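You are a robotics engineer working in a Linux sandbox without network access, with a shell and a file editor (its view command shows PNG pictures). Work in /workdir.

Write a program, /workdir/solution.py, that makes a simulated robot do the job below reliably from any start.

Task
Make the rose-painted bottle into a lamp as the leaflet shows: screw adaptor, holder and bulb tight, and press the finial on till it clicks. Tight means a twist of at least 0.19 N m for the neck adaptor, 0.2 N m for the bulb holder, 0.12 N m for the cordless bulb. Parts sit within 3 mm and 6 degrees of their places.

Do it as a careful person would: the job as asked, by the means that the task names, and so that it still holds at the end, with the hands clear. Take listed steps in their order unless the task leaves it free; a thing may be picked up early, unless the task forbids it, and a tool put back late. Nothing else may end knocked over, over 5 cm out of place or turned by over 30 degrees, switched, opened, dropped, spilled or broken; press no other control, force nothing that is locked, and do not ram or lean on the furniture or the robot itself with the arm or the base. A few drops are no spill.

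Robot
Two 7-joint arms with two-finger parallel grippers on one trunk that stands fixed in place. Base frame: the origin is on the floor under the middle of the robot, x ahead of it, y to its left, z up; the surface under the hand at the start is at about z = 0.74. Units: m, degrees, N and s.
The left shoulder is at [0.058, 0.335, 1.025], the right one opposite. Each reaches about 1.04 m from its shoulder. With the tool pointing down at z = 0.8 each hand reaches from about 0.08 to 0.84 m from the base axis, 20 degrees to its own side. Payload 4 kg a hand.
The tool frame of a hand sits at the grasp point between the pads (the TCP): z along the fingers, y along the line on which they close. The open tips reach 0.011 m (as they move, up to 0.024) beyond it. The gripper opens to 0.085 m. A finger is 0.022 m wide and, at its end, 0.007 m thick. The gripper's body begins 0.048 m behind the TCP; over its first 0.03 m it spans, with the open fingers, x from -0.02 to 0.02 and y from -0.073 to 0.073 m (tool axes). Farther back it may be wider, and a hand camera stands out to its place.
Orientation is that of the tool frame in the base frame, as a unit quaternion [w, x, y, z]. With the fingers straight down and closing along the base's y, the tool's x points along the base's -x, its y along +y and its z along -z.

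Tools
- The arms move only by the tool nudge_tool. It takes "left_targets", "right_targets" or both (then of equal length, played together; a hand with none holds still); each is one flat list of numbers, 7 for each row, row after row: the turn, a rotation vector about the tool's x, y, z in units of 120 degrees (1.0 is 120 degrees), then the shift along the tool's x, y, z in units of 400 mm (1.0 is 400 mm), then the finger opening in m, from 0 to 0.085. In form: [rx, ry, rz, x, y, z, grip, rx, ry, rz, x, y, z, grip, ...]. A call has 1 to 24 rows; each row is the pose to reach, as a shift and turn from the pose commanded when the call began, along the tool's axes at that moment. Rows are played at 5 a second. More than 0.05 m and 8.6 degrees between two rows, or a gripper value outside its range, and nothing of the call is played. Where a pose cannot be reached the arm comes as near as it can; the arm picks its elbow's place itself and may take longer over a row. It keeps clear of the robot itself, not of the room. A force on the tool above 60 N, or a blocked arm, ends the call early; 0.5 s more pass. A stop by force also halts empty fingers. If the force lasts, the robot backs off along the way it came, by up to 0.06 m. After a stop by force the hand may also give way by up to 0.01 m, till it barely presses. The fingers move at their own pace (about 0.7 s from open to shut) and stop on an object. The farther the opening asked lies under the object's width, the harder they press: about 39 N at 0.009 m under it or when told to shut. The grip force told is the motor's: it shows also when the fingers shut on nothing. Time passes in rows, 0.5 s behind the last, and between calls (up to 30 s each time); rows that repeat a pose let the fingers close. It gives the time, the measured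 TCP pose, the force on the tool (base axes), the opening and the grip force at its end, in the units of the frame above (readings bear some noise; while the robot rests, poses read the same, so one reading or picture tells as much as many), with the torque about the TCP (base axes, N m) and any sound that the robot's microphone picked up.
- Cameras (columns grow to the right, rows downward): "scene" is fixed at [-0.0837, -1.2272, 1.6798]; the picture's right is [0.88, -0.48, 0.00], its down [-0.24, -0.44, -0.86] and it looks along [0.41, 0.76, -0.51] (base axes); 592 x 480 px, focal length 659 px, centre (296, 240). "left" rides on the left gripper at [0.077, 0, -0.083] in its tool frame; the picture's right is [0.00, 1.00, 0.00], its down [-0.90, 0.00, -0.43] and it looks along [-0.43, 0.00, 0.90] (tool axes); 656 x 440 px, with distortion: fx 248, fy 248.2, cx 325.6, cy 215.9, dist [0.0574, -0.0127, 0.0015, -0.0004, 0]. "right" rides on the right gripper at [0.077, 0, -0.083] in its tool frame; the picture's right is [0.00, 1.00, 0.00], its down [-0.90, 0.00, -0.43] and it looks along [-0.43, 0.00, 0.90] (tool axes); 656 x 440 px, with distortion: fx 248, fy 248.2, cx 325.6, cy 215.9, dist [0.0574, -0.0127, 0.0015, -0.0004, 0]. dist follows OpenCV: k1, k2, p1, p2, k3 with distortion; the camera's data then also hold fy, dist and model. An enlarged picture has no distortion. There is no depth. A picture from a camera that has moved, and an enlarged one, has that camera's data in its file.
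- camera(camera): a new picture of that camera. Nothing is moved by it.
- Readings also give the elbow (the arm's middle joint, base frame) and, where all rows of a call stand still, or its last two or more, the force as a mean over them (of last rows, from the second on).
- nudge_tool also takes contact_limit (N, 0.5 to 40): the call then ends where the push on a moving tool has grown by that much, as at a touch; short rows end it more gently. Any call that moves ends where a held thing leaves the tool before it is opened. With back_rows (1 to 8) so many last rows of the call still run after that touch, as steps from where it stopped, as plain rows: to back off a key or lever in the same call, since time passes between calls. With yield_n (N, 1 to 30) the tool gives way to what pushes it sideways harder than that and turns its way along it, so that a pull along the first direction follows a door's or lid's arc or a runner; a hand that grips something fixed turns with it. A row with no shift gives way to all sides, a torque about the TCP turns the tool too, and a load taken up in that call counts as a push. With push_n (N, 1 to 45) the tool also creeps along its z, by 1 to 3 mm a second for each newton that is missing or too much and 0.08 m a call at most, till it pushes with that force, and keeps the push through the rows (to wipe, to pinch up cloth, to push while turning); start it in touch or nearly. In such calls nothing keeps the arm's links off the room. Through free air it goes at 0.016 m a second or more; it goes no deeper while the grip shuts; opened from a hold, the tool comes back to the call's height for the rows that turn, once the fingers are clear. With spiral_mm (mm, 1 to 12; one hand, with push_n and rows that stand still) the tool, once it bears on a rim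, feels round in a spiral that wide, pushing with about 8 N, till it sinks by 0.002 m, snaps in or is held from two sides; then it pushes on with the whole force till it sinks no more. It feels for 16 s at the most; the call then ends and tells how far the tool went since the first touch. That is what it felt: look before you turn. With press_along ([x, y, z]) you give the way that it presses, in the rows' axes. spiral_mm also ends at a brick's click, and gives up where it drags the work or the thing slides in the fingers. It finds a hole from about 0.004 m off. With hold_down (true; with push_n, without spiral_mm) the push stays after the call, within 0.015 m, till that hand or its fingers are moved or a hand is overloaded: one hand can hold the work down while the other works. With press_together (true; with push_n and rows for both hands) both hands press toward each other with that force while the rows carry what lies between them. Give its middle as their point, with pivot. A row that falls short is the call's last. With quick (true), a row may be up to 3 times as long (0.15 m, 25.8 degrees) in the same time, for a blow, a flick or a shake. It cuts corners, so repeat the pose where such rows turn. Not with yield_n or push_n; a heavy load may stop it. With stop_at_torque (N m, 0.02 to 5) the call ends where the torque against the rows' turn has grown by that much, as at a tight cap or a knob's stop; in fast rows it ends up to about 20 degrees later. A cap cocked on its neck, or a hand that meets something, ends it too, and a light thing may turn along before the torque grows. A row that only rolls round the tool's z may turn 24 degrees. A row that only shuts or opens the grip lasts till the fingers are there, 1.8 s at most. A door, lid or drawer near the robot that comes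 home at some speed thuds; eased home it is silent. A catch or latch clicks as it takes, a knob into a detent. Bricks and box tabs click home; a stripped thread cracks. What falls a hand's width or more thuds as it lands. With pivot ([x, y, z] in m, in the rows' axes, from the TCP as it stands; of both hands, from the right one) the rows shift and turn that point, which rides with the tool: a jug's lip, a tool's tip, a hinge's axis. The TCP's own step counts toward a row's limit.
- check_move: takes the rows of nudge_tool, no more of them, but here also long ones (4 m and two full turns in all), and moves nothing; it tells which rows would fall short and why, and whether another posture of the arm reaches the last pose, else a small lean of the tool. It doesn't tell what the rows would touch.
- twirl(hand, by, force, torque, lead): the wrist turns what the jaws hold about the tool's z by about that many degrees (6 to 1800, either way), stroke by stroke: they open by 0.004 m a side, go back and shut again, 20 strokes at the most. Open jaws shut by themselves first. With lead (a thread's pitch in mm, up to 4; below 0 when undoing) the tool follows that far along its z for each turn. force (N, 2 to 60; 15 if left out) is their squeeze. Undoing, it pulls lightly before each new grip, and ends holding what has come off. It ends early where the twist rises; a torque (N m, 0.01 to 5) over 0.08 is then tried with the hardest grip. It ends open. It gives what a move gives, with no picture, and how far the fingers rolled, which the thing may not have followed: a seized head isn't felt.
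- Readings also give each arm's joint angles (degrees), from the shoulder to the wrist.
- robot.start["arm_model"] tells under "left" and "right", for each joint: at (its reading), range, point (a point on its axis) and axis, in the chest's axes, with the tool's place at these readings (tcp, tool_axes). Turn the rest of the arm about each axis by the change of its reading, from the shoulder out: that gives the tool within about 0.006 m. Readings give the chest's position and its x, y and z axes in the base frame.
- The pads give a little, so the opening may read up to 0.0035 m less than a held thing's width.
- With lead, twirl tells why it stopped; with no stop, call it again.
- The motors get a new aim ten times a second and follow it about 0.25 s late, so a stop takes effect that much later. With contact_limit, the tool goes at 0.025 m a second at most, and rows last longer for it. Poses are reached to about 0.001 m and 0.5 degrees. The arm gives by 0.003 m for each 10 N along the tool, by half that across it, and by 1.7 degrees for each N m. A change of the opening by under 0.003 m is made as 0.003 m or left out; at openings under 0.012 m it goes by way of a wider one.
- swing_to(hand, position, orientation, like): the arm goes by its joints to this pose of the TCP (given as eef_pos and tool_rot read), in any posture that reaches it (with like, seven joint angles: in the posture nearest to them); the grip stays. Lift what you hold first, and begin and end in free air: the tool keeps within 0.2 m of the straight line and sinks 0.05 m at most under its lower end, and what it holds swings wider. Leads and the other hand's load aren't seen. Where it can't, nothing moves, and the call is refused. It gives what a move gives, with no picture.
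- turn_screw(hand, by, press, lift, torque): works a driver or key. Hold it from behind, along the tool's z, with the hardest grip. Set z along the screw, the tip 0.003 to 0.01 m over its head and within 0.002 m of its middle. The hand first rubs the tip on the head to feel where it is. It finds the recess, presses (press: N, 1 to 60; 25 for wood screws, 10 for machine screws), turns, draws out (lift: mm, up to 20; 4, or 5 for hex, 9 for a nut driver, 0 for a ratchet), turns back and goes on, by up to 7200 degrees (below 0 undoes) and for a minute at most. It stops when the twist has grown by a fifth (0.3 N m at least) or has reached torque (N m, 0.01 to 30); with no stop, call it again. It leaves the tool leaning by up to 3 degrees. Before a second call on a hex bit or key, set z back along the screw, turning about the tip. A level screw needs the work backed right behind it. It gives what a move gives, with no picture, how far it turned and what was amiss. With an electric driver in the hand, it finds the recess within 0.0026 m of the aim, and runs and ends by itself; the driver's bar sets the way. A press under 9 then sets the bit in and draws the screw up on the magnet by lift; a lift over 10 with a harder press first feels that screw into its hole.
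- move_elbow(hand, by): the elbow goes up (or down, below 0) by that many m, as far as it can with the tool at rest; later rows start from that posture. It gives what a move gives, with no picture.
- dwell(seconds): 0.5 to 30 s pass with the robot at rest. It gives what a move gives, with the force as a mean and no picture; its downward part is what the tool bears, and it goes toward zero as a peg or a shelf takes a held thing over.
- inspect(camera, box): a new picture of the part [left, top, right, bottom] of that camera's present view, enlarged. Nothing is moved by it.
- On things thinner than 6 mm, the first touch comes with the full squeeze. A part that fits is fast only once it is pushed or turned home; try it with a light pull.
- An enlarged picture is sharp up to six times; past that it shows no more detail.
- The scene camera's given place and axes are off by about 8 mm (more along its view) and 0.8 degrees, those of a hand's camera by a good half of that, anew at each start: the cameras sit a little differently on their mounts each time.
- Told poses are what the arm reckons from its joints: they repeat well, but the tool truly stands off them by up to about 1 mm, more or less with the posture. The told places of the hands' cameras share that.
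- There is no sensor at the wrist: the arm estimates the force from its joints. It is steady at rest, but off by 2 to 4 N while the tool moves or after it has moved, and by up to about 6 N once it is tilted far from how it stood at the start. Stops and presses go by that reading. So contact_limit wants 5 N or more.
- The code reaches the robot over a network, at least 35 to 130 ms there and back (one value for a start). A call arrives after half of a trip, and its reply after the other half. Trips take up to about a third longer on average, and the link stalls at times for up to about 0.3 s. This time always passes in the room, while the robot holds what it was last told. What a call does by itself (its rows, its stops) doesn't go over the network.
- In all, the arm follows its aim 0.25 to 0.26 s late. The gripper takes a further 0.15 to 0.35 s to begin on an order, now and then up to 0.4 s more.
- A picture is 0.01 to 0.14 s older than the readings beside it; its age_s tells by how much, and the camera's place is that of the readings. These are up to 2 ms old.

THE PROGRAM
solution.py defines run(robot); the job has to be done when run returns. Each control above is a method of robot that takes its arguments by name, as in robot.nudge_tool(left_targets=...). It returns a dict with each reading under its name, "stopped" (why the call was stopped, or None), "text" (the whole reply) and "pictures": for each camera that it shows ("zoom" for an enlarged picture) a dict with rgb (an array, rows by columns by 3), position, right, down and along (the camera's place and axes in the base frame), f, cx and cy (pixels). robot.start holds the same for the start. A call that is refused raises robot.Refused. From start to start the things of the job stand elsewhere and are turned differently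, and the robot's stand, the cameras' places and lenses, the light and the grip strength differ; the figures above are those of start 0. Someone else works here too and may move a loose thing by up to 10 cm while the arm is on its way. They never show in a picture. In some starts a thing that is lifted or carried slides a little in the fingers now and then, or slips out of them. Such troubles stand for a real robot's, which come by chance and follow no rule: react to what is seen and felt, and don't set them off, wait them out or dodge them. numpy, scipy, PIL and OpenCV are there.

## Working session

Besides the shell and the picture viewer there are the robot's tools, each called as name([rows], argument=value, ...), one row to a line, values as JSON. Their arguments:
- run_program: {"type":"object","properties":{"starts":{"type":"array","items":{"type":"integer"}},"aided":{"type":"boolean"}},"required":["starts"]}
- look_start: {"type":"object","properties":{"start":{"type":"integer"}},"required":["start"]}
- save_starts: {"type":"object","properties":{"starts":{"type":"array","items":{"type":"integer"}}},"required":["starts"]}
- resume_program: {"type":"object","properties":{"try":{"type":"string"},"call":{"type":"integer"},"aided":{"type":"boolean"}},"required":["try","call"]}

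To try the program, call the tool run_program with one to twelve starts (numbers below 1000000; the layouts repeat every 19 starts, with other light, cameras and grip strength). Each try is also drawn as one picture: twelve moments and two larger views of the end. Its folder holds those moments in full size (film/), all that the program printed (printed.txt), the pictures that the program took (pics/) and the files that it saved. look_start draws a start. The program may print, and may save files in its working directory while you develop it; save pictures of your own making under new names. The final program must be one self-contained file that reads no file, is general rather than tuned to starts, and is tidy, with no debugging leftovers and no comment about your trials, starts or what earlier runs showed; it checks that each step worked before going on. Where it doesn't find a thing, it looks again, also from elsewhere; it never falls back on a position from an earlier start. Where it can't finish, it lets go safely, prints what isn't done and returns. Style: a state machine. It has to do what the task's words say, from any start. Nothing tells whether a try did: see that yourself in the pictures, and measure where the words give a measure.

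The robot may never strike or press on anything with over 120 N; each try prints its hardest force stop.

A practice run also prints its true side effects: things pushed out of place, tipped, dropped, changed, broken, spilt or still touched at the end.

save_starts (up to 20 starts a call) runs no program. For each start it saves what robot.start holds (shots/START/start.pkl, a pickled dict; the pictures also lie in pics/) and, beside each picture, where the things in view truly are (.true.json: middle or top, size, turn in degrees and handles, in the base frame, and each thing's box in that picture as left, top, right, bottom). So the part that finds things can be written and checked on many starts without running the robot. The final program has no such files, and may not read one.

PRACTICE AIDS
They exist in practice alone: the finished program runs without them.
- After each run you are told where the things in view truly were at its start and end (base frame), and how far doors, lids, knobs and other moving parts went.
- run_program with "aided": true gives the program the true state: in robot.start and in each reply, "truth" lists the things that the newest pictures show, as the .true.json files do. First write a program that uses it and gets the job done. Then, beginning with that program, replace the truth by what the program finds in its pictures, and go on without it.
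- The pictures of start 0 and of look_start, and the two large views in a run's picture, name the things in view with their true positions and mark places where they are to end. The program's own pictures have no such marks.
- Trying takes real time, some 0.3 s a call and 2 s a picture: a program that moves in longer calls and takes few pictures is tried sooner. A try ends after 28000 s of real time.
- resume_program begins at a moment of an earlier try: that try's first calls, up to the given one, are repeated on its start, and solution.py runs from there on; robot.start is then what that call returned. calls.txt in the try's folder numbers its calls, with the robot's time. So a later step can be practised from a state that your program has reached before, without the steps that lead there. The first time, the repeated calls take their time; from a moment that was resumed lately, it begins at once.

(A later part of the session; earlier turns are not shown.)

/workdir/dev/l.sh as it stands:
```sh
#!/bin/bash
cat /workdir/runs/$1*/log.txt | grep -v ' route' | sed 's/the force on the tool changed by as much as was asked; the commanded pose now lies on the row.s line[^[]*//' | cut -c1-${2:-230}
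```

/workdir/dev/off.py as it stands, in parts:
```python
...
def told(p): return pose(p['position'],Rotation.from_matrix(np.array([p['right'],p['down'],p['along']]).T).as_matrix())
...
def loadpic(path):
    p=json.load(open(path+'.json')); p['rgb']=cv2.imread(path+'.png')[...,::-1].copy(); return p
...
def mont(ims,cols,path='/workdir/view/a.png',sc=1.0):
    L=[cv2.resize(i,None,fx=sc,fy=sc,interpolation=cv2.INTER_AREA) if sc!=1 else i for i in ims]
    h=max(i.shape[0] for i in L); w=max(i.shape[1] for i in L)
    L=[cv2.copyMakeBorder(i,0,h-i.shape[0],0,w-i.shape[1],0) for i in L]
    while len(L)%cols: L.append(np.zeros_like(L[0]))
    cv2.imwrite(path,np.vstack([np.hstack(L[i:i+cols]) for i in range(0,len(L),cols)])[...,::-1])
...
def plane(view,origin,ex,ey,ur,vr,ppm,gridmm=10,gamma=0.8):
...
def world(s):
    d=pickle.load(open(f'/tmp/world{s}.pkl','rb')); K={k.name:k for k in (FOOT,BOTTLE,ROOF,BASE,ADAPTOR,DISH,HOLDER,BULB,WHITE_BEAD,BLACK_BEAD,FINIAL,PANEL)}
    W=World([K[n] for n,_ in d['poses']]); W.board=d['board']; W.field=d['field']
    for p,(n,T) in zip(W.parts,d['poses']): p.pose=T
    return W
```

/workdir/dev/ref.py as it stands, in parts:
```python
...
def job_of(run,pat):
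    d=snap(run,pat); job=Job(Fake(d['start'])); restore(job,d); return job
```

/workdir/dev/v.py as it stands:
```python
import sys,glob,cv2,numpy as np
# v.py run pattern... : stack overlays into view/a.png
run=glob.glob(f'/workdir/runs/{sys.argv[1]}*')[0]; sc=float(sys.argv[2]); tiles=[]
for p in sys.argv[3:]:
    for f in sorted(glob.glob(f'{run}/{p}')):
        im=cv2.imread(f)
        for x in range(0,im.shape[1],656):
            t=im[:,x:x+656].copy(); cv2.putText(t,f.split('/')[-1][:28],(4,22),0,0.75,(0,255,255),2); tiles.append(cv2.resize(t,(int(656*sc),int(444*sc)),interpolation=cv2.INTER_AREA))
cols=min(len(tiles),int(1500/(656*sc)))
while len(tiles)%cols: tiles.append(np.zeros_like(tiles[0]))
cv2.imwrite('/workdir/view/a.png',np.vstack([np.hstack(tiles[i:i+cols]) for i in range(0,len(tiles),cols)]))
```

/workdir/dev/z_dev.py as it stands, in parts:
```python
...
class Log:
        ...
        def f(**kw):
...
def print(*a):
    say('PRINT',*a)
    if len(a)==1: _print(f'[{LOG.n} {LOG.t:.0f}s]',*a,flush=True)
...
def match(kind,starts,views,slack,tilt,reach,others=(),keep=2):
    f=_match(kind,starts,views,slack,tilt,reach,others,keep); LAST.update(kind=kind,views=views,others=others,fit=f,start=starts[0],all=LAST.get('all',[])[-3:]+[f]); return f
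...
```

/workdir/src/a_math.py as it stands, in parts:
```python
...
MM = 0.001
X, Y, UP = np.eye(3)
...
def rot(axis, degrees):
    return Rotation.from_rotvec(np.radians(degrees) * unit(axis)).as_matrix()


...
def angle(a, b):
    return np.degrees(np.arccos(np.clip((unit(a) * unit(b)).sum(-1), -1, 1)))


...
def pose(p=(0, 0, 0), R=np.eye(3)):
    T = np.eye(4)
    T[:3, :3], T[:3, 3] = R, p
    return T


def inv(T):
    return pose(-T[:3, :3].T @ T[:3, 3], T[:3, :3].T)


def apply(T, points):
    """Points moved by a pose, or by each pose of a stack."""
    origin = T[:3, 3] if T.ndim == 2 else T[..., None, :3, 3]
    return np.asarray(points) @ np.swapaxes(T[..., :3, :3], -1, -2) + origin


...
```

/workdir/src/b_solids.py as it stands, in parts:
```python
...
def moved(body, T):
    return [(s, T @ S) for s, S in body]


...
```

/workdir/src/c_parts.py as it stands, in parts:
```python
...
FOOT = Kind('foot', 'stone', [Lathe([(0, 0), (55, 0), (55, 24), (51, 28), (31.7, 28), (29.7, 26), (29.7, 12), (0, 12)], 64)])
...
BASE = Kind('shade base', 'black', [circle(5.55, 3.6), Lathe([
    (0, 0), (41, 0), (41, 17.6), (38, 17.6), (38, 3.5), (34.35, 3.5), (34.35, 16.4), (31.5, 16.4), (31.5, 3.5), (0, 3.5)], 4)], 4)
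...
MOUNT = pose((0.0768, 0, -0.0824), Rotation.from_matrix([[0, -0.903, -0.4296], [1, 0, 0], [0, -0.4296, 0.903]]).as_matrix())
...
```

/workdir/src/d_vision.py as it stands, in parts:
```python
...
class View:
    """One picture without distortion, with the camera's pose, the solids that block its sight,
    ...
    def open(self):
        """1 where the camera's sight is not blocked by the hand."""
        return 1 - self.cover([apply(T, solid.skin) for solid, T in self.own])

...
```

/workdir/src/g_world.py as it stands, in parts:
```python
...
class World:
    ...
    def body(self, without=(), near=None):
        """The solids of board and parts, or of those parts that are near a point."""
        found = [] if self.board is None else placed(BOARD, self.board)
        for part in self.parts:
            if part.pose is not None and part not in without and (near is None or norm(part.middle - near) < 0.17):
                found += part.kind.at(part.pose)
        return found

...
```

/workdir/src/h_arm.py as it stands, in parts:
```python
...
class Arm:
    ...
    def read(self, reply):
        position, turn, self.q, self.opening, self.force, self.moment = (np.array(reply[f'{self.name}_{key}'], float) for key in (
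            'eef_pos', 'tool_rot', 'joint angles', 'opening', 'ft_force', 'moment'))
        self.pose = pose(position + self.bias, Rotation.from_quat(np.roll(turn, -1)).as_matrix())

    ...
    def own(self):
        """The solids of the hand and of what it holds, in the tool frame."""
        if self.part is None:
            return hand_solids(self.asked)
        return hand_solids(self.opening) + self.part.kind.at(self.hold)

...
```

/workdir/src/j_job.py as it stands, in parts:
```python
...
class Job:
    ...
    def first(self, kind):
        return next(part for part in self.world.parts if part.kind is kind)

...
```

```bash
cd /workdir; ls runs | tail -8; dev/l.sh 034_start3 200 | awk '/== pick 6/{f=1} f' | head -150
```

```text
030_start0
031_start0
032_start0
033_start0
034_start1
034_start2
034_start3
034_start4
[249 411s] == pick 6 shade base real 860 wait 809
[249 411s]  way shade base right cost 0.09 lean 0.18 tilt 0.0 q [ 43.  66. -22.  39.  20.  77.  45.] cpu 0.58
[255 418s]  fit shade base 2 score 0.62 135 moved [ 0.16 -1.36 -0.22] tilt 0.0 yaw 11.63 spread 0.3 true-fit [ 0.13 -0.7  -0.72] tilt 0 yaw -78.0
[255 418s]  way shade base right cost 0.04 lean 0.0 tilt 0.0 q [ 43.  66. -22.  39.  20.  77.  44.] cpu 0.37
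[260 426s] PRINT grasp 9.6 [ 2.  -0.7  2. ]
[262 427s]  hold shade base score 0.81 47 moved [-0.48  0.18  1.47] turned [-0.2  -0.24 -0.12] o 9.6 middle [-0.62 36.28 23.8 ]
[262 427s] == place 6 shade base real 887 wait 834
[268 434s]  fit neck adaptor 2 score 0.72 177 moved [ 0.07 -0.09 -0.95] tilt 0.96 yaw 18.31 spread 0.48 true-fit [ 0.23 -0.02  0.61] tilt 0 yaw 74.0
[270 436s]  hold shade base score 0.81 47 moved [ 0.04 -0.04 -0.17] turned [ 0.23 -0.07  0.04] o 9.6 middle [-0.58 36.24 23.64]
[275 441s] PRINT entry 10.8 15.5 [0.8 1.2 0.6]
[277 444s] nudge_tool right STOP stopped in row 7 (right hand): [] [0.4508, 0.0531, 0.9947] F [1.5, -0.9, 1.7] M [0.08, 0.13, 0.02] o 0.01
[278 446s] nudge_tool right STOP stopped in row 6 (right hand): [] [0.451, 0.0533, 0.9946] F [1.2, 0.2, 1.6] M [-0.1, 0.25, -0.04] o 0.01
[279 447s] nudge_tool right STOP stopped in row 6 (right hand): [] [0.4509, 0.0533, 0.9945] F [0.4, 0.3, 0.8] M [-0.13, 0.07, 0.03] o 0.01
[279 447s] PRINT rest 1.17 0.0 [0.4 0.3 0.8]
[281 450s] == check 6 shade base real 938 wait 884
[282 450s]  fit shade base 1 score 0.55 69 moved [ 0.68  0.93 -0.03] tilt 1.26 yaw -11.41 spread 0.45 true-fit [0.31 0.13 1.35] tilt 1 yaw -102.0
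[282 450s] PRINT check 0.55 [ 0.46  1.05 -0.04] 1.26
[282 450s] == pick 7 bulb holder real 940 wait 885
[282 450s]  way bulb holder right cost 0.57 lean 29.94 tilt 30.0 q [-12.  58. -49.  85.  17.  41.  63.] cpu 1.91
[288 460s]  fit bulb holder 2 score 0.75 196 moved [-0.64 -0.34  0.7 ] tilt 0.0 yaw -1.84 spread 0.32 true-fit [ 0.53 -0.71 -0.22] tilt 0 yaw 177.0
[288 460s]  way bulb holder right cost 0.53 lean 30.0 tilt 30.0 q [-13.  58. -49.  88.  19.  37.  59.] cpu 1.64
[293 468s] PRINT grasp 30.1 [-0.1 -1.4  1.5]
[295 469s]  hold bulb holder score 0.88 80 moved [-1.45  0.13  0.37] turned [ 0.   -0.27 -0.14] o 30.1 middle [-6.05 -0.01 22.06]
[295 469s] == place 7 bulb holder real 969 wait 910
[300 476s]  fit neck adaptor 2 score 0.78 113 moved [ 0.68 -0.13  0.12] tilt 1.28 yaw 17.95 spread 0.52 true-fit [-0.45  0.11  0.5 ] tilt 0 yaw 74.0
[302 478s]  hold bulb holder score 0.92 86 moved [-0.15 -0.01  0.21] turned [ 0.07  0.07 -0.13] o 30.1 middle [-6.19 -0.01 22.27]
[307 484s] PRINT entry 7.45 12.0 [-2.2 -0.1 -0.3]
[308 486s] nudge_tool right STOP stopped in row 6 (right hand): [] [0.4855, 0.0391, 1.0122] F [-1.1, -0.4, 2.8] M [0.06, 0.18, 0.02] o 0.03
[309 487s] nudge_tool right STOP stopped in row 5 (right hand): [] [0.4854, 0.0389, 1.0121] F [-1.0, 0.2, 4.3] M [-0.12, 0.44, 0.01] o 0.03
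[309 487s] PRINT rest 7.17 6.0 [-1.   0.2  4.3]
[311 490s] == screw 7 bulb holder real 1021 wait 961
[316 502s] REFUSED swing_to it found no way there; nothing moved {'hand': 'left', 'position': [0.655, 0.638, 1.34], 'like': [-61.885, 35.846, -73.318, 102.742, -31.066, -73.125, 51.324], 'orientation'
[318 507s] REFUSED swing_to it found no way there; nothing moved {'hand': 'left', 'position': [0.75, 0.483, 1.33], 'like': [-50.272, 45.724, -56.063, 100.75, 18.443, -69.927, 25.822], 'orientation': [
[325 519s]  fit bottle 2 score 0.78 373 moved [-1.55  0.87 -0.03] tilt 0.22 yaw 15.58 spread 0.37 true-fit [-0.22 -0.99  0.5 ] tilt 0 yaw -53.0
[329 526s] PRINT grasp 58.0 [-0.4  1.7  3.5]
[333 529s]  fit bulb holder 2 score 0.62 195 moved [0.95 0.42 2.74] tilt 1.27 yaw 4.39 spread 0.34 true-fit [ 0.76 -0.19 -1.23] tilt 0 yaw -178.0
[337 533s] PRINT grasp 30.1 [1.6 0.9 0.3]
[338 599s] twirl right   ['fingers rolled: 890.0', 'strokes: 6'] [0.4857, 0.046, 1.0134] F [1.1, -0.3, 1.7] M [0.03, 0.04, 0.06] o 0.04
[339 665s] twirl right STOP the twist at the wrist rose to the torque asked for ['fingers rolled: 576.0', 'strokes: 6'] [0.4864, 0.0457, 1.0113] F [0.7, -0.4, 2.0] M [0.03, 0.07, -0.09] o 0.04
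[340 678s] twirl right STOP the twist at the wrist rose to the torque asked for ['fingers rolled: 2.0', 'strokes: 2'] [0.4864, 0.0458, 1.0117] F [1.4, 0.7, 1.1] M [0.0, 0.21, 0.04] o 0.04
[344 684s] == check 7 bulb holder real 1757 wait 1695
[345 684s]  fit bulb holder 1 score 0.78 75 moved [ 0.37  0.55 -0.63] tilt 1.22 yaw 17.05 spread 0.76 true-fit [ 1.26 -0.76 -0.6 ] tilt 0 yaw 166.0
[345 684s] PRINT check 0.78 [ 0.47  0.4  -0.64] 1.22
[345 684s] == pick 8 bulb real 1758 wait 1696
[345 684s]  way bulb right cost 0.74 lean 14.62 tilt 60.0 q [ -5.  61. -23.  55.  18.  82.  -9.] cpu 0.91
[354 702s]  fit bulb 2 score 0.69 328 moved [ 0.85  1.7  -0.66] tilt 72.74 yaw 9.01 spread 0.29 true-fit [ 0.19 -0.09 -1.43] tilt 72 yaw -146.0
[354 702s]  way bulb right cost 0.66 lean 12.74 tilt 60.0 q [ -5.  59. -23.  59.  19.  79. -10.] cpu 0.48
[359 709s] PRINT grasp 34.4 [1.8 1.2 0.5]
[361 711s]  hold bulb score 0.48 124 moved [-0.08  0.1   0.24] turned [ 0.22 -0.43  0.16] o 34.4 middle [-9.45 -0.11 18.72]
[361 711s] == place 8 bulb real 1794 wait 1728
[366 720s]  fit bulb holder 2 score 0.85 170 moved [ 0.94 -0.89 -1.33] tilt 1.14 yaw 16.51 spread 0.34 true-fit [0.68 0.68 0.1 ] tilt 0 yaw 166.0
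[368 722s]  hold bulb score 0.77 125 moved [-0.11 -0.01  0.17] turned [0.16 0.03 0.09] o 34.4 middle [-9.56 -0.12 18.89]
[373 728s] PRINT entry 9.06 11.0 [-0.4 -4.   7.2]
[374 729s] nudge_tool right STOP stopped in row 5 (right hand): [] [0.4873, 0.0333, 1.0422] F [-0.4, -3.5, 3.4] M [0.09, 0.32, -0.01] o 0.03
[375 731s] nudge_tool right STOP stopped in row 5 (right hand): [] [0.4868, 0.0321, 1.0424] F [0.0, -3.0, 4.8] M [-0.03, 0.45, 0.08] o 0.03
[376 732s] nudge_tool right STOP stopped in row 6 (right hand): [] [0.4873, 0.0326, 1.042] F [-0.9, -3.3, 3.7] M [0.14, 0.23, -0.2] o 0.03
[376 732s] PRINT rest 8.92 8.0 [-0.9 -3.3  3.7]
[378 735s] == screw 8 bulb real 1843 wait 1777
[388 755s]  fit bottle 2 score 0.78 379 moved [-2.56  1.25 -1.34] tilt 0.23 yaw 16.61 spread 0.32 true-fit [-0.1  -1.89  0.4 ] tilt 0 yaw -52.0
[391 761s] PRINT grasp 57.7 [-2.1 -0.1  2.2]
[395 764s]  fit bulb 2 score 0.65 297 moved [-0.48  0.56  1.67] tilt 1.15 yaw 93.27 spread 0.25 true-fit [ 1.05 -0.79 -1.56] tilt 0 yaw -78.0
[399 770s] PRINT grasp 34.7 [ 2.3 -0.6  2. ]
[400 835s] twirl right   ['fingers rolled: 880.0', 'strokes: 6'] [0.4848, 0.0456, 1.0433] F [1.0, 0.2, -0.3] M [0.02, 0.06, -0.07] o 0.05
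[401 874s] twirl right STOP the twist at the wrist rose to the torque asked for ['fingers rolled: 193.0', 'strokes: 4'] [0.4845, 0.0453, 1.0431] F [1.5, 0.2, 0.3] M [-0.1, 0.16, -0.05] o 0.05
[402 887s] twirl right STOP the twist at the wrist rose to the torque asked for ['fingers rolled: 2.0', 'strokes: 2'] [0.4848, 0.0452, 1.0428] F [1.5, 0.3, 0.6] M [-0.09, 0.05, 0.13] o 0.05
[406 892s] == check 8 bulb real 2325 wait 2257
[407 892s]  fit bulb 1 score 0.72 126 moved [2.22 0.86 0.19] tilt 1.3 yaw 18.07 spread 0.4 true-fit [ 0.64 -1.67 -2.75] tilt 0 yaw -84.0
[407 892s] PRINT check 0.72 [2.38 0.13 0.14] 1.3
[407 892s] == pick 9 panel real 2326 wait 2258
[407 892s]  way panel right cost 0.42 lean 15.0 tilt 15.0 q [-48.  41. -67. 114.  30.  48.  58.] cpu 0.17
[416 910s]  fit panel 2 score 0.92 282 moved [ 0.15  0.67 -0.15] tilt 0.0 yaw -0.05 spread 0.35 true-fit [-0.03 -0.01  0.14] tilt 0 yaw -90.0
[416 910s]  way panel right cost 0.16 lean 15.0 tilt 15.0 q [-48.  41. -67. 114.  30.  48.  58.] cpu 0.12
[420 916s] PRINT grasp 2.8 [ 1.2 -0.6  2.5]
[422 918s]  hold panel score 0.92 98 moved [ 0.01 -0.29 -0.2 ] turned [ 0.18  0.07 -0.1 ] o 2.8 middle [-8.66  0.06 45.9 ]
[422 918s] == place 9 panel real 2359 wait 2290
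[427 924s]  fit shade base 2 score 0.74 142 moved [ 0.05 -0.01 -1.85] tilt 1.05 yaw -14.25 spread 0.32 true-fit [ 1.85  0.11 -0.02] tilt 0 yaw -104.0
[429 925s]  hold panel score 0.95 98 moved [ 0.09 -0.1  -0.07] turned [0.08 0.11 0.14] o 2.8 middle [-8.58 -0.04 45.83]
[434 930s] PRINT entry 9.65 14.1 [ 0.7 -0.5  2.4]
[436 934s] nudge_tool right STOP stopped in row 8 (right hand): [] [0.5209, 0.033, 1.0575] F [0.0, -0.3, 1.9] M [-0.04, -0.04, 0.05] o 0.0
[437 935s] PRINT rest -0.57 0.0 [ 0.2 -0.8  6.4]
[439 938s] == check 9 panel real 2413 wait 2344
[440 938s]  fit panel 1 score 0.94 196 moved [0.09 1.02 0.39] tilt 1.35 yaw -14.35 spread 1.35 true-fit [ 0.61 -0.96 -0.89] tilt 1 yaw -104.0
[440 938s] PRINT check 0.94 [-0.07  0.69  0.39] 1.35
[440 938s] == pick 10 panel real 2414 wait 2345
[440 938s]  way panel right cost 0.3 lean 15.0 tilt 15.0 q [-44.  43. -63. 107.  30.  51.  60.] cpu 0.15
[446 946s]  fit panel 2 score 0.93 280 moved [ 0.26  0.5  -0.31] tilt 0.0 yaw -0.04 spread 0.4 true-fit [-0.14  0.17  0.31] tilt 0 yaw -90.0
[446 946s]  way panel right cost 0.17 lean 15.0 tilt 15.0 q [-44.  43. -63. 107.  30.  51.  60.] cpu 0.13
[451 953s] PRINT grasp 2.8 [0.2 0.  1.7]
[453 954s]  hold panel score 0.93 97 moved [ 0.5   0.1  -0.46] turned [-0.01  0.1   0.25] o 2.8 middle [-8.27 -0.04 46.1 ]
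[453 954s] == place 10 panel real 2437 wait 2367
[459 967s]  fit shade base 2 score 0.67 118 moved [-0.18  1.33  0.26] tilt 1.31 yaw -14.25 spread 0.38 true-fit [ 2.03 -1.22 -0.29] tilt 0 yaw -104.0
[461 970s]  hold panel score 0.93 98 moved [ 0.16 -0.02 -0.21] turned [ 0.05  0.06 -0.05] o 2.8 middle [-8.11 -0.07 45.89]
[466 976s] PRINT entry 10.41 14.1 [ 1.  -0.4  0.8]
[468 979s] nudge_tool right STOP stopped in row 7 (right hand): [] [0.4915, 0.0821, 1.0581] F [1.4, -0.5, 2.8] M [0.09, 0.13, 0.08] o 0.0
[469 980s] PRINT rest 1.2 0.0 [1.8 0.3 7.8]
[471 983s] == check 10 panel real 2505 wait 2432
[472 983s]  fit panel 1 score 0.94 103 moved [-0.14 -1.48 -0.84] tilt 2.26 yaw -104.21 spread 0.77 true-fit [ 2.16 -0.72  0.61] tilt 2 yaw 166.0
[472 983s] PRINT check 0.94 [ 0.06 -0.86 -0.8 ] 2.26
[472 983s] == pick 11 panel real 2506 wait 2433
[472 983s]  way panel right cost 0.25 lean 0.0 tilt 0.0 q [ -15.   34.  -35.   99.   23.   54. -119.] cpu 0.12
[478 990s]  fit panel 2 score 0.89 268 moved [0.05 2.02 0.83] tilt 0.01 yaw -0.12 spread 0.42 true-fit [ 0.07 -1.35 -0.83] tilt 0 yaw -90.0
[478 990s]  way panel right cost 0.1 lean 0.01 tilt 0.0 q [ -15.   34.  -35.   99.   23.   54. -120.] cpu 0.14
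[483 996s] PRINT grasp 2.8 [ 1.3 -0.6  1.1]
[485 998s]  hold panel score 0.89 117 moved [ 0.7  -0.06  0.04] turned [-0.11 -0.42  0.25] o 2.8 middle [ 1.83 -0.09 47.53]
[485 998s] == place 11 panel real 2529 wait 2456
[490 1006s]  fit shade base 2 score 0.77 98 moved [ 1.77  0.18 -1.6 ] tilt 1.28 yaw -14.21 spread 0.47 true-fit [ 0.27 -1.4   1.31] tilt 0 yaw -104.0
[492 1007s]  hold panel score 0.95 118 moved [0.74 0.1  0.16] turned [-0.16  0.8  -0.04] o 2.8 middle [ 2.57  0.01 47.69]
[497 1012s] nudge_tool right STOP stopped in row 6 (right hand): [] [0.4533, 0.0563, 1.0728] F [2.3, -0.9, 1.4] M [0.05, 0.34, -0.08] o 0.0
[498 1014s] PRINT entry 10.23 14.1 [ 1.5 -0.8  2.9]
[500 1017s] nudge_tool right STOP stopped in row 6 (right hand): [] [0.4529, 0.0565, 1.0599] F [2.1, -0.7, 3.3] M [-0.11, 0.34, 0.01] o 0.0
[501 1019s] nudge_tool right STOP stopped in row 6 (right hand): [] [0.4527, 0.0564, 1.0599] F [2.2, 0.1, 2.7] M [-0.21, 0.18, -0.02] o 0.0
[502 1021s] nudge_tool right STOP stopped in row 7 (right hand): [] [0.453, 0.0566, 1.0599] F [2.5, -0.2, 2.2] M [-0.23, 0.33, 0.08] o 0.0
[502 1021s] PRINT rest 3.85 0.0 [ 2.5 -0.2  2.2]
[504 1023s] == check 11 panel real 2608 wait 2533
[505 1023s]  fit panel 1 score 0.85 108 moved [0.57 1.65 2.01] tilt 0.52 yaw -14.45 spread 1.02 true-fit [ 0.61 -1.87  0.39] tilt 0 yaw -104.0
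[505 1023s] PRINT check 0.85 [-0.81  1.84  2.01] 0.52
[505 1023s] == pick 12 panel real 2609 wait 2534
[505 1023s]  way panel right cost 0.22 lean 0.0 tilt 0.0 q [ -13.   37.  -32.   92.   23.   57. -117.] cpu 0.13
[511 1031s]  fit panel 2 score 0.86 266 moved [0.54 2.49 1.68] tilt 0.0 yaw -0.05 spread 0.45 true-fit [ 0.57 -1.82 -1.69] tilt 0 yaw -90.0
[511 1031s]  way panel right cost 0.04 lean 0.0 tilt 0.0 q [ -12.   37.  -32.   92.   23.   57. -117.] cpu 0.12
[516 1038s] PRINT grasp 2.8 [1.1 0.9 1.4]
[518 1039s]  hold panel score 0.91 114 moved [ 1.02 -0.04  0.12] turned [ 0.07 -0.39  0.05] o 2.8 middle [ 0.92 -0.05 46.77]
[518 1039s] == place 12 panel real 2633 wait 2557
[522 1044s]  fit shade base 2 score 0.67 88 moved [-1.38  0.51 -0.89] tilt 1.35 yaw -14.78 spread 0.79 true-fit [ 1.64 -1.92  2.2 ] tilt 0 yaw -105.0
[524 1046s]  hold panel score 0.9 116 moved [ 0.89 -0.01 -0.03] turned [ 0.02  0.9  -0.01] o 2.8 middle [ 1.8  -0.06 46.74]
[529 1051s] nudge_tool right STOP stopped in row 7 (right hand): [] [0.4763, 0.0119, 1.0724] F [2.3, 0.0, 1.7] M [0.04, 0.3, -0.1] o 0.0
[530 1053s] nudge_tool right STOP stopped in row 6 (right hand): [] [0.4759, 0.0117, 1.0724] F [2.8, -0.1, 1.6] M [0.12, 0.33, -0.12] o 0.0
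[531 1055s] nudge_tool right STOP stopped in row 5 (right hand): [] [0.4758, 0.012, 1.0725] F [2.4, -0.1, 2.3] M [0.02, 0.24, 0.09] o 0.0
[531 1055s] PRINT entry 17.56 14.1 [ 2.4 -0.1  2.3]
[532 1056s] PRINT step 13: it does not enter
[532 1056s] == recover 12 panel real 2685 wait 2609
[533 1056s] == place 12 panel real 2688 wait 2611
[537 1059s]  fit shade base 2 score 0.68 109 moved [0.09 0.11 1.43] tilt 1.25 yaw -15.36 spread 0.52 true-fit [ 1.55 -2.03  0.76] tilt 0 yaw -105.0
[539 1061s]  hold panel score 0.88 116 moved [-0.03  0.01 -0.61] turned [ 0.   -1.01 -0.03] o 2.8 middle [ 1.77 -0.05 46.14]
[544 1067s] nudge_tool right STOP stopped in row 6 (right hand): [] [0.4737, 0.0116, 1.0726] F [1.1, 0.3, 1.4] M [-0.01, 0.25, -0.1] o 0.0
[545 1069s] nudge_tool right STOP stopped in row 6 (right hand): [] [0.4737, 0.0121, 1.0727] F [1.3, 0.2, 0.5] M [-0.04, 0.14, -0.12] o 0.0
[546 1070s] nudge_tool right STOP stopped in row 6 (right hand): [] [0.4737, 0.0123, 1.0727] F [2.0, 0.0, 1.8] M [0.12, 0.41, -0.02] o 0.0
[546 1070s] PRINT entry 17.23 14.1 [2.  0.  1.8]
[552 1076s] nudge_tool right STOP stopped in row 6 (right hand): [] [0.4752, 0.013, 1.0727] F [0.0, -1.3, 2.8] M [0.26, 0.04, 0.01] o 0.0
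[553 1078s] nudge_tool right STOP stopped in row 6 (right hand): [] [0.4755, 0.0131, 1.0726] F [0.3, -0.9, 2.9] M [0.05, 0.11, -0.02] o 0.0
[554 1080s] nudge_tool right STOP stopped in row 7 (right hand): [] [0.4755, 0.0128, 1.0725] F [0.9, 0.0, 2.1] M [0.09, 0.2, -0.07] o 0.0
[554 1080s] PRINT entry 16.97 14.1 [0.9 0.  2.1]
[558 1084s] nudge_tool right STOP stopped in row 6 (right hand): [] [0.4745, 0.0134, 1.0727] F [1.1, -0.1, 1.7] M [0.08, 0.22, -0.04] o 0.0
[559 1086s] nudge_tool right STOP stopped in row 6 (right hand): [] [0.4747, 0.0133, 1.0726] F [1.6, -0.6, 1.8] M [-0.01, 0.21, -0.07] o 0.0
[560 1088s] nudge_tool right STOP stopped in row 6 (right hand): [] [0.4742, 0.0129, 1.0727] F [1.6, -0.4, 1.6] M [-0.06, 0.16, -0.09] o 0.0
[560 1088s] PRINT entry 17.21 14.1 [ 1.6 -0.4  1.6]
[566 1094s] nudge_tool right STOP stopped in row 7 (right hand): [] [0.4736, 0.012, 1.0727] F [1.3, -0.2, 1.8] M [0.01, 0.21, 0.03] o 0.0
[567 1095s] nudge_tool right STOP stopped in row 6 (right hand): [] [0.4731, 0.0135, 1.0727] F [1.7, -0.3, 2.6] M [0.13, 0.23, -0.04] o 0.0
[568 1097s] nudge_tool right STOP stopped in row 6 (right hand): [] [0.474, 0.0125, 1.0726] F [1.3, -1.1, 2.6] M [0.15, 0.27, -0.07] o 0.0
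[568 1097s] PRINT entry 17.11 14.1 [ 1.3 -1.1  2.6]
```

```bash
cd /workdir; grep -l -i base dev/p*.py dev/r*.py; cat dev/p4.py dev/p5.py | cut -c1-260; cat dev/off.py | cut -c1-220; head -12 runs/034_start3/calls.txt | cut -c1-200; ls runs/034_start3/pics | head -8; ls runs/034_start3/pics | wc -l
```

```text
dev/p4.py
dev/ref.py
exec(open('/workdir/dev/prof.py').read())
ims=[]
def lying(c,yaw,tilt,h):
    R=rot(UP,yaw)@rot(Y,tilt); return pose(np.array(c)-R[:,2]*h/2,R)
Z=[16,21,27,33,39,44,48]
print('bulb'); x,T,i=shape(lambda x:[Lathe([(0,0),(x[0],0),(x[1],x[2]),(x[1],x[3]),(x[5],x[3])]+[(r,z) for k,(r,z) in enumerate(zip(x[6:],Z))]+[(0,x[4])])],[4,6.8,2,13,50,8,9.5,13,16.5,17.5,16,12.5,7],lying((.5445,-.1555,.762),66,72,.05),[V(8),V(21),V(36)],til
print('finial'); x,T,i=shape(lambda x:[Lathe([(0,0),(x[0],0),(x[0],x[1]),(x[2],x[3]),(x[4],x[5]),(x[6],x[7]),(x[8],x[9]),(0,x[10])])],[7.9,9.5,10,15,10,17.5,7.2,22.7,3,24.8,25.2],lying((.426,.3,.754),0,52,.025),[V(46),V(55),V(64)],tilt=10); ims+=i[2:]
print('bead'); x,T,i=shape(lambda x:[Lathe([(x[0],0),(x[1],0),(x[2],1.5),(x[3],4),(x[4],x[5]/2),(x[3],x[5]-4),(x[2],x[5]-1.5),(x[1],x[5]),(x[0],x[5])])],[5.5,7.5,11.5,14,14.5,13],pose((.452,.054,.749)),[V(48),V(58),V(67)]); ims+=i
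ZB=[92,100,108,116,124]
print('bottle'); x,T,i=shape(lambda x:[Lathe([(0,0),(x[0],0),(x[1],x[2]),(x[1],84)]+list(zip(x[7:],ZB))+[(x[3],132),(x[3],x[4]-1),(x[5],x[4]),(x[5],150),(x[6],150),(x[6],130),(0,130)])],[26,29,3,12,145,13.3,10,28,24,18,14,12.5],pose((.717,.085,.749)),[V(74),V(
def base(x):
    o,a,b,c,h,h2,fl,hole,cb=x
    S=[Lathe([(c,fl-1),(o,0),(o,h),(a,h),(a,fl),(b,fl),(b,h2),(c,h2)][0:0]+[(c,0),(o,0),(o,h),(a,h),(a,fl),(b,fl),(b,h2),(c,h2)],4),Lathe([(hole,0),(hole+3,0),(hole+3,fl),(hole,fl)])]
    return S
print('base'); x,T,i=shape(base,[41,38,34,31.3,18,16,3.5,5.5,33],pose((.574,.236,.749)),[V(51),V(60),V(69)],tilt=(1e-3,1e-3,3)); ims+=i[1:]
def roof(x):
    o,z0,z1,t,z2,k,z3,p,z4=x
    return [Lathe([(0,z0),(o,z0),(o,z1),(t,z2),(0,z2)],4),Lathe([(0,z2),(k,z2),(k,z3),(p,z3),(p,z4-.8),(p-.8,z4),(0,z4)])]
print('roof'); x,T,i=shape(roof,[44,6,9,12,22,11,33,2.8,41],pose((.616,.351,.749)),[V(53),V(62),V(71)],tilt=(1e-3,1e-3,3),slack=(.01,.01,.0005),lam=2); ims+=i[1:]
mont(ims,3,'/workdir/view/b.png',sc=0.9)
exec(open('/workdir/dev/prof.py').read())
o=np.array([0.5355,-0.1747,0.7552]); a=unit([0.3991,0.864,0.3069]); ims=[]
for n in (8,21,36):
    v=V(n); side=unit(np.cross(a,v.camera[:3,3]-o-a*.025)); print(angle(a,v.camera[:3,3]-o))
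    ims.append(plane(v,o,side,a,(-22,22),(-6,54),9,5))
ims.append(plane(V(14),(0.585,-0.265,0.778),X,Y,(-90,90),(-60,180),2.25,20))
ims.append(plane(V(8),(0.585,-0.265,0.767),X,Y,(-90,30),(60,160),3.3,10))
mont(ims,5)
S=survey_views(0)
mont([plane(S[k],(0.585,0.045,0.749),Y,X,(-450,450),(-200,260),1.0,50) for k in (0,1,5,6)],2,'view/b.png')
import glob,pickle,json,time,sys,os
for f in sorted(glob.glob('/workdir/src/*.py')): exec(compile(open(f).read(),f,'exec'))
np.set_printoptions(precision=4, suppress=True, linewidth=170)
def told(p): return pose(p['position'],Rotation.from_matrix(np.array([p['right'],p['down'],p['along']]).T).as_matrix())
NOM=pose((0.0768,0,-0.0824),Rotation.from_matrix(np.array([[0,1,0],[-0.9030,0,-0.4296],[-0.4296,0,0.9030]]).T).as_matrix())
def fixT(x): return pose(np.array(x[3:6])*MM,Rotation.from_rotvec(np.array(x[:3])*1e-3).as_matrix())
def survey_log(s): return pickle.load(open(glob.glob(f'/workdir/runs/0[01][089]_start{s}/log.pkl')[-1],'rb'))
def loadpic(path):
    p=json.load(open(path+'.json')); p['rgb']=cv2.imread(path+'.png')[...,::-1].copy(); return p
def overlay(view,body,others=(),img=None,col=(255,0,0),gamma=1.0,count=500):
    im=(255*(view.rgb/255.)**gamma).astype(np.uint8) if img is None else img
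    pts,n,rim=contour(body,view,others,count)
    for p,r in zip(view.project(pts),rim): cv2.circle(im,(int(round(p[0])),int(round(p[1]))),0,col if r else (0,255,255),-1)
    return im
def mont(ims,cols,path='/workdir/view/a.png',sc=1.0):
    L=[cv2.resize(i,None,fx=sc,fy=sc,interpolation=cv2.INTER_AREA) if sc!=1 else i for i in ims]
    h=max(i.shape[0] for i in L); w=max(i.shape[1] for i in L)
    L=[cv2.copyMakeBorder(i,0,h-i.shape[0],0,w-i.shape[1],0) for i in L]
    while len(L)%cols: L.append(np.zeros_like(L[0]))
    cv2.imwrite(path,np.vstack([np.hstack(L[i:i+cols]) for i in range(0,len(L),cols)])[...,::-1])
def truth(s):
    seen={}
    for cam in ['scene','left','right']:
        for t in json.load(open(f'/workdir/shots/{s}/pics/000_{cam}.true.json'))['things']: seen[(t['name'],tuple(t['centre']))]=t
    out=list(seen.values())
    if s==6: out.append(dict(name='wooden bead',centre=[0.223,0.17,0.749],tilt=25,yaw=0))
    return out
def plane(view,origin,ex,ey,ur,vr,ppm,gridmm=10,gamma=0.8):
    u=np.arange(ur[0],ur[1],1/ppm); v=np.arange(vr[1],vr[0],-1/ppm)
    P=np.array(origin)+u[None,:,None]*MM*np.array(ex)+v[:,None,None]*MM*np.array(ey)
    px=view.project(P); im=sample(view.rgb,px)*view.within(px)[...,None]; im=(255*(im/255.)**gamma).astype(np.uint8)
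    for a in np.arange(np.ceil(ur[0]/gridmm)*gridmm,ur[1],gridmm):
        x=int(round((a-ur[0])*ppm)); im[::4,x:x+1]=(0,0,255); cv2.putText(im,str(int(a)),(x+1,10),0,0.33,(255,0,0),1)
    for a in np.arange(np.ceil(vr[0]/gridmm)*gridmm,vr[1],gridmm):
        y=int(round((vr[1]-a)*ppm)); im[y:y+1,::4]=(0,0,255); cv2.putText(im,str(int(a)),(0,y-1),0,0.33,(255,0,0),1)
    return im
def survey_views(s):
    X=pickle.load(open('/workdir/dev/mounts.pkl','rb'))[1]
    return [View(l['pic'],told(l['pic'])@fixT(X[2*s+(l['hand']=='left')])) for l in survey_log(s) if l['tag']=='survey']
def survey_views(s):
    L=survey_log(s); out=[]
    for hand in('right','left'):
        l=[l for l in L if l['tag']=='fing' and l['hand']==hand][0]
        M,grey,sc=calibrate(l['pic'],l['read'][hand+'_opening'])
        V=[]
        for l in L:
            if l['tag']=='survey' and l['hand']==hand:
                tool=told(l['pic'])@inv(MOUNT); V.append(View(l['pic'],tool@M,moved(hand_solids(WIDE),tool)))
        w=wood_hue(V,grey)
        for v in V: v.wood=w; v.cal=(M,grey,sc)
        out+=V
    return out
def world(s):
    d=pickle.load(open(f'/tmp/world{s}.pkl','rb')); K={k.name:k for k in (FOOT,BOTTLE,ROOF,BASE,ADAPTOR,DISH,HOLDER,BULB,WHITE_BEAD,BLACK_BEAD,FINIAL,PANEL)}
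    W=World([K[n] for n,_ in d['poses']]); W.board=d['board']; W.field=d['field']
    for p,(n,T) in zip(W.parts,d['poses']): p.pose=T
    return W
1 3.8 s swing_to
2 5.4 s nudge_tool
3 5.5 s inspect
4 5.6 s inspect
5 8.4 s nudge_tool
6 8.4 s inspect
7 10.9 s nudge_tool
8 10.9 s inspect
9 14.0 s swing_to
10 14.1 s inspect
11 15.9 s nudge_tool
12 20.3 s swing_to
000_left.json
000_left.png
000_right.json
000_right.png
000_scene.json
000_scene.png
004_zoom.json
004_zoom.png
288
```

```bash
cd /workdir; grep -c inspect runs/034_start3/calls.txt; cat > /tmp/a.py <<'E'
exec(open('/workdir/dev/ref.py').read())
for r in ('034_start1','034_start2','034_start3','034_start4'):
    j=job_of(r,'s*_9_pick*' if r!='034_start2' else 's*_8_pick*'); f=j.first(FOOT); print(r,f.pose[:3,3],angle(f.pose[:3,2],UP))
E
python /tmp/a.py; ls runs/034_start3/ | grep -E 'base' | head -30;  ls runs/034_start3/pics | sed -n 7,30p | tr '\n' ' '
```

```text
141
034_start1 [ 0.4372 -0.0596  0.7515] 0.06286809787372696
034_start2 [0.3791 0.0509 0.7493] 0.6526257911318968
034_start3 [0.4922 0.0454 0.7516] 1.3096049106579868
034_start4 [0.5255 0.0405 0.7511] 0.17478612749620268
o0255_shade_base.jpg
o0262_hold_shade_base.jpg
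o0270_hold_shade_base.jpg
o0282_shade_base.jpg
o0427_shade_base.jpg
o0459_shade_base.jpg
o0490_shade_base.jpg
o0522_shade_base.jpg
o0537_shade_base.jpg
o0595_shade_base.jpg
o0656_shade_base.jpg
004_zoom.json 004_zoom.png 005_zoom.json 005_zoom.png 007_zoom.json 007_zoom.png 010_zoom.json 010_zoom.png 012_zoom.json 012_zoom.png 016_zoom.json 016_zoom.png 017_zoom.json 017_zoom.png 020_zoom.json 020_zoom.png 022_zoom.json 022_zoom.png 025_zoom.json 025_zoom.png 029_zoom.json 029_zoom.png 033_zoom.json 033_zoom.png 
```

```bash
cd /workdir; python dev/v.py 034_start3 0.75 'o0522*' 'o0490*' 'o0524*' 'o0427*'
```

```text
(no output)
```

View /workdir/view/a.png

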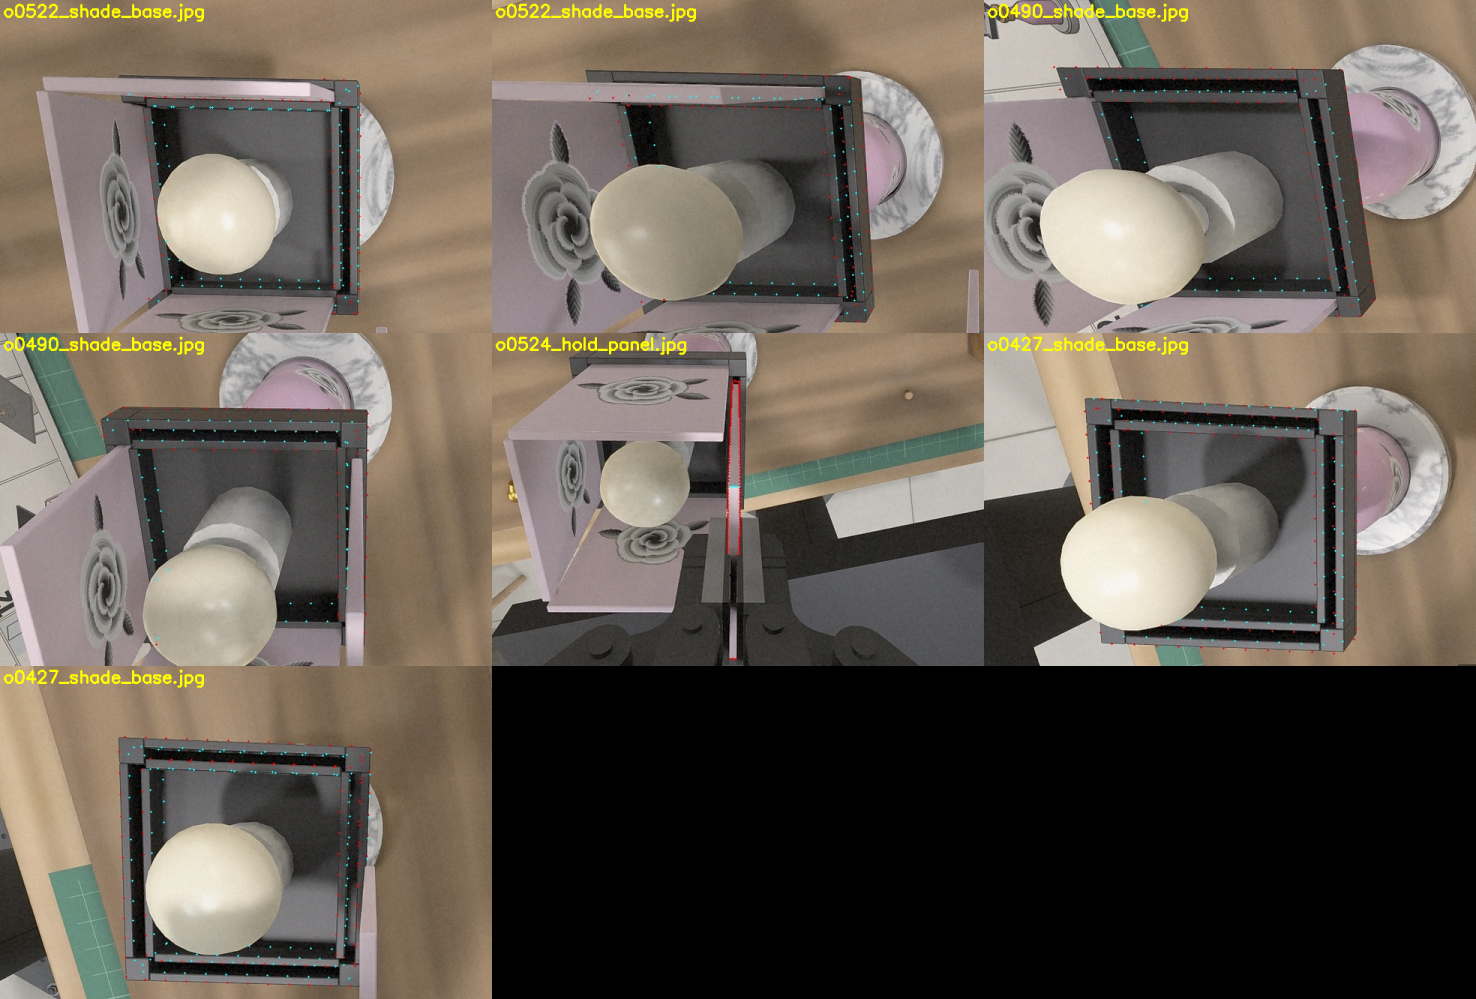

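```bash
cd /workdir; cat >> dev/ref.py <<'E'
def callview(run,call,job=None,hand=None):
    """the View of inspect call number `call`"""
    p=loadpic(glob.glob(f'/workdir/runs/{run}*/pics/{call+1:03d}_zoom.png')[0][:-4])
    snaps=sorted(glob.glob(f'/workdir/runs/{run}*/s*.snap')); job=job or job_of(run,os.path.basename([s for s in snaps if int(os.path.basename(s)[1:5])<call][-1]))
    tool=told(p)@inv(MOUNT); a=job.arms[(hand or p['camera'])=='left'] if (hand or 'camera' in p) else job.arm
    return View(p,tool@a.mount,moved(a.own(),tool),a.wood)
def inspects(run,a,b): return [int(l.split()[0]) for l in open(glob.glob(f'/workdir/runs/{run}*/calls.txt')[0]) if 'inspect' in l and a<=int(l.split()[0])<=b]
E
cat runs/034_start3/pics/428_zoom.json | head -c 600; echo; cat > /tmp/a.py <<'E'
exec(open('/workdir/dev/ref.py').read())
ims=[]
r='034_start3'; j=job_of(r,'s0422*'); b=j.first(BASE); Vs=[callview(r,c,j,'right') for c in inspects(r,423,427)]
T=pose(b.pose[:3,3],rot(UP,-14.25))
f=match(BASE,[T],Vs,2*MM,(1,1,5),3*MM,j.world.body([b],b.middle)); print(f.score,f.pose[:3,3],angle(f.pose[:3,2],UP))
T=f.pose
for v in Vs: ims.append(plane(v,apply(T,(0,0,.0176)),T[:3,0],T[:3,1],(-46,46),(-46,46),8,10,0.6))
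mont(ims,2)
E
python /tmp/a.py
```

```text
cat: runs/034_start3/pics/428_zoom.json: No such file or directory
Traceback (most recent call last):
  File "/tmp/a.py", line 3, in <module>
    r='034_start3'; j=job_of(r,'s0422*'); b=j.first(BASE); Vs=[callview(r,c,j,'right') for c in inspects(r,423,427)]
                                                               ~~~~~~~~^^^^^^^^^^^^^^^
  File "<string>", line 31, in callview
IndexError: list index out of range
```

View /workdir/view/a.png

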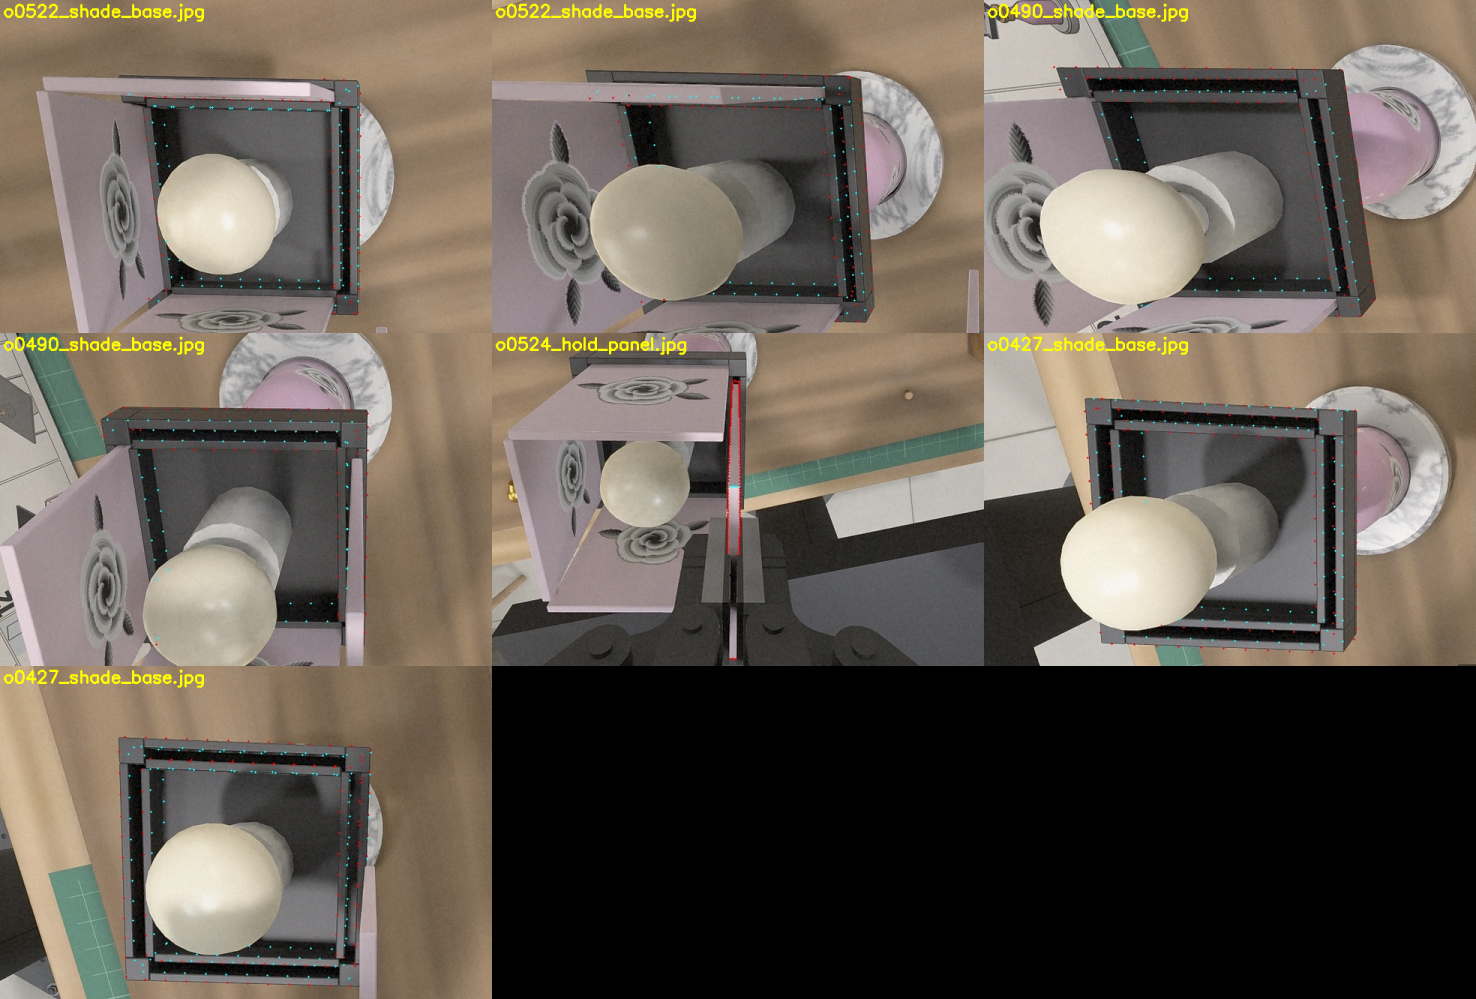

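```bash
cd /workdir; python - <<'E'
s=open('dev/ref.py').read()
s=s.replace("p=loadpic(glob.glob(f'/workdir/runs/{run}*/pics/{call+1:03d}_zoom.png')[0][:-4])","F=sorted(glob.glob(f'/workdir/runs/{run}*/pics/*_zoom.png'),key=lambda f:int(os.path.basename(f).split('_')[0])); I=inspects(run,0,9999); p=loadpic(F[I.index(call)-len(I)][:-4])")
open('dev/ref.py','w').write(s)
E
cat runs/034_start3/pics/004_zoom.json | head -c 500; python /tmp/a.py && echo ok
```

```text
{"position": [0.4186, -0.0803, 1.1697], "right": [0.5, 0.866, 0.0024], "down": [0.84, -0.4857, 0.2417], "along": [0.2105, -0.1188, -0.9704], "f": 378.6, "cx": 327.0, "cy": 319.4, "age_s": 0.136}0.7854649855915992 [0.4871 0.0448 0.9629] 0.35290761734446985
ok
```

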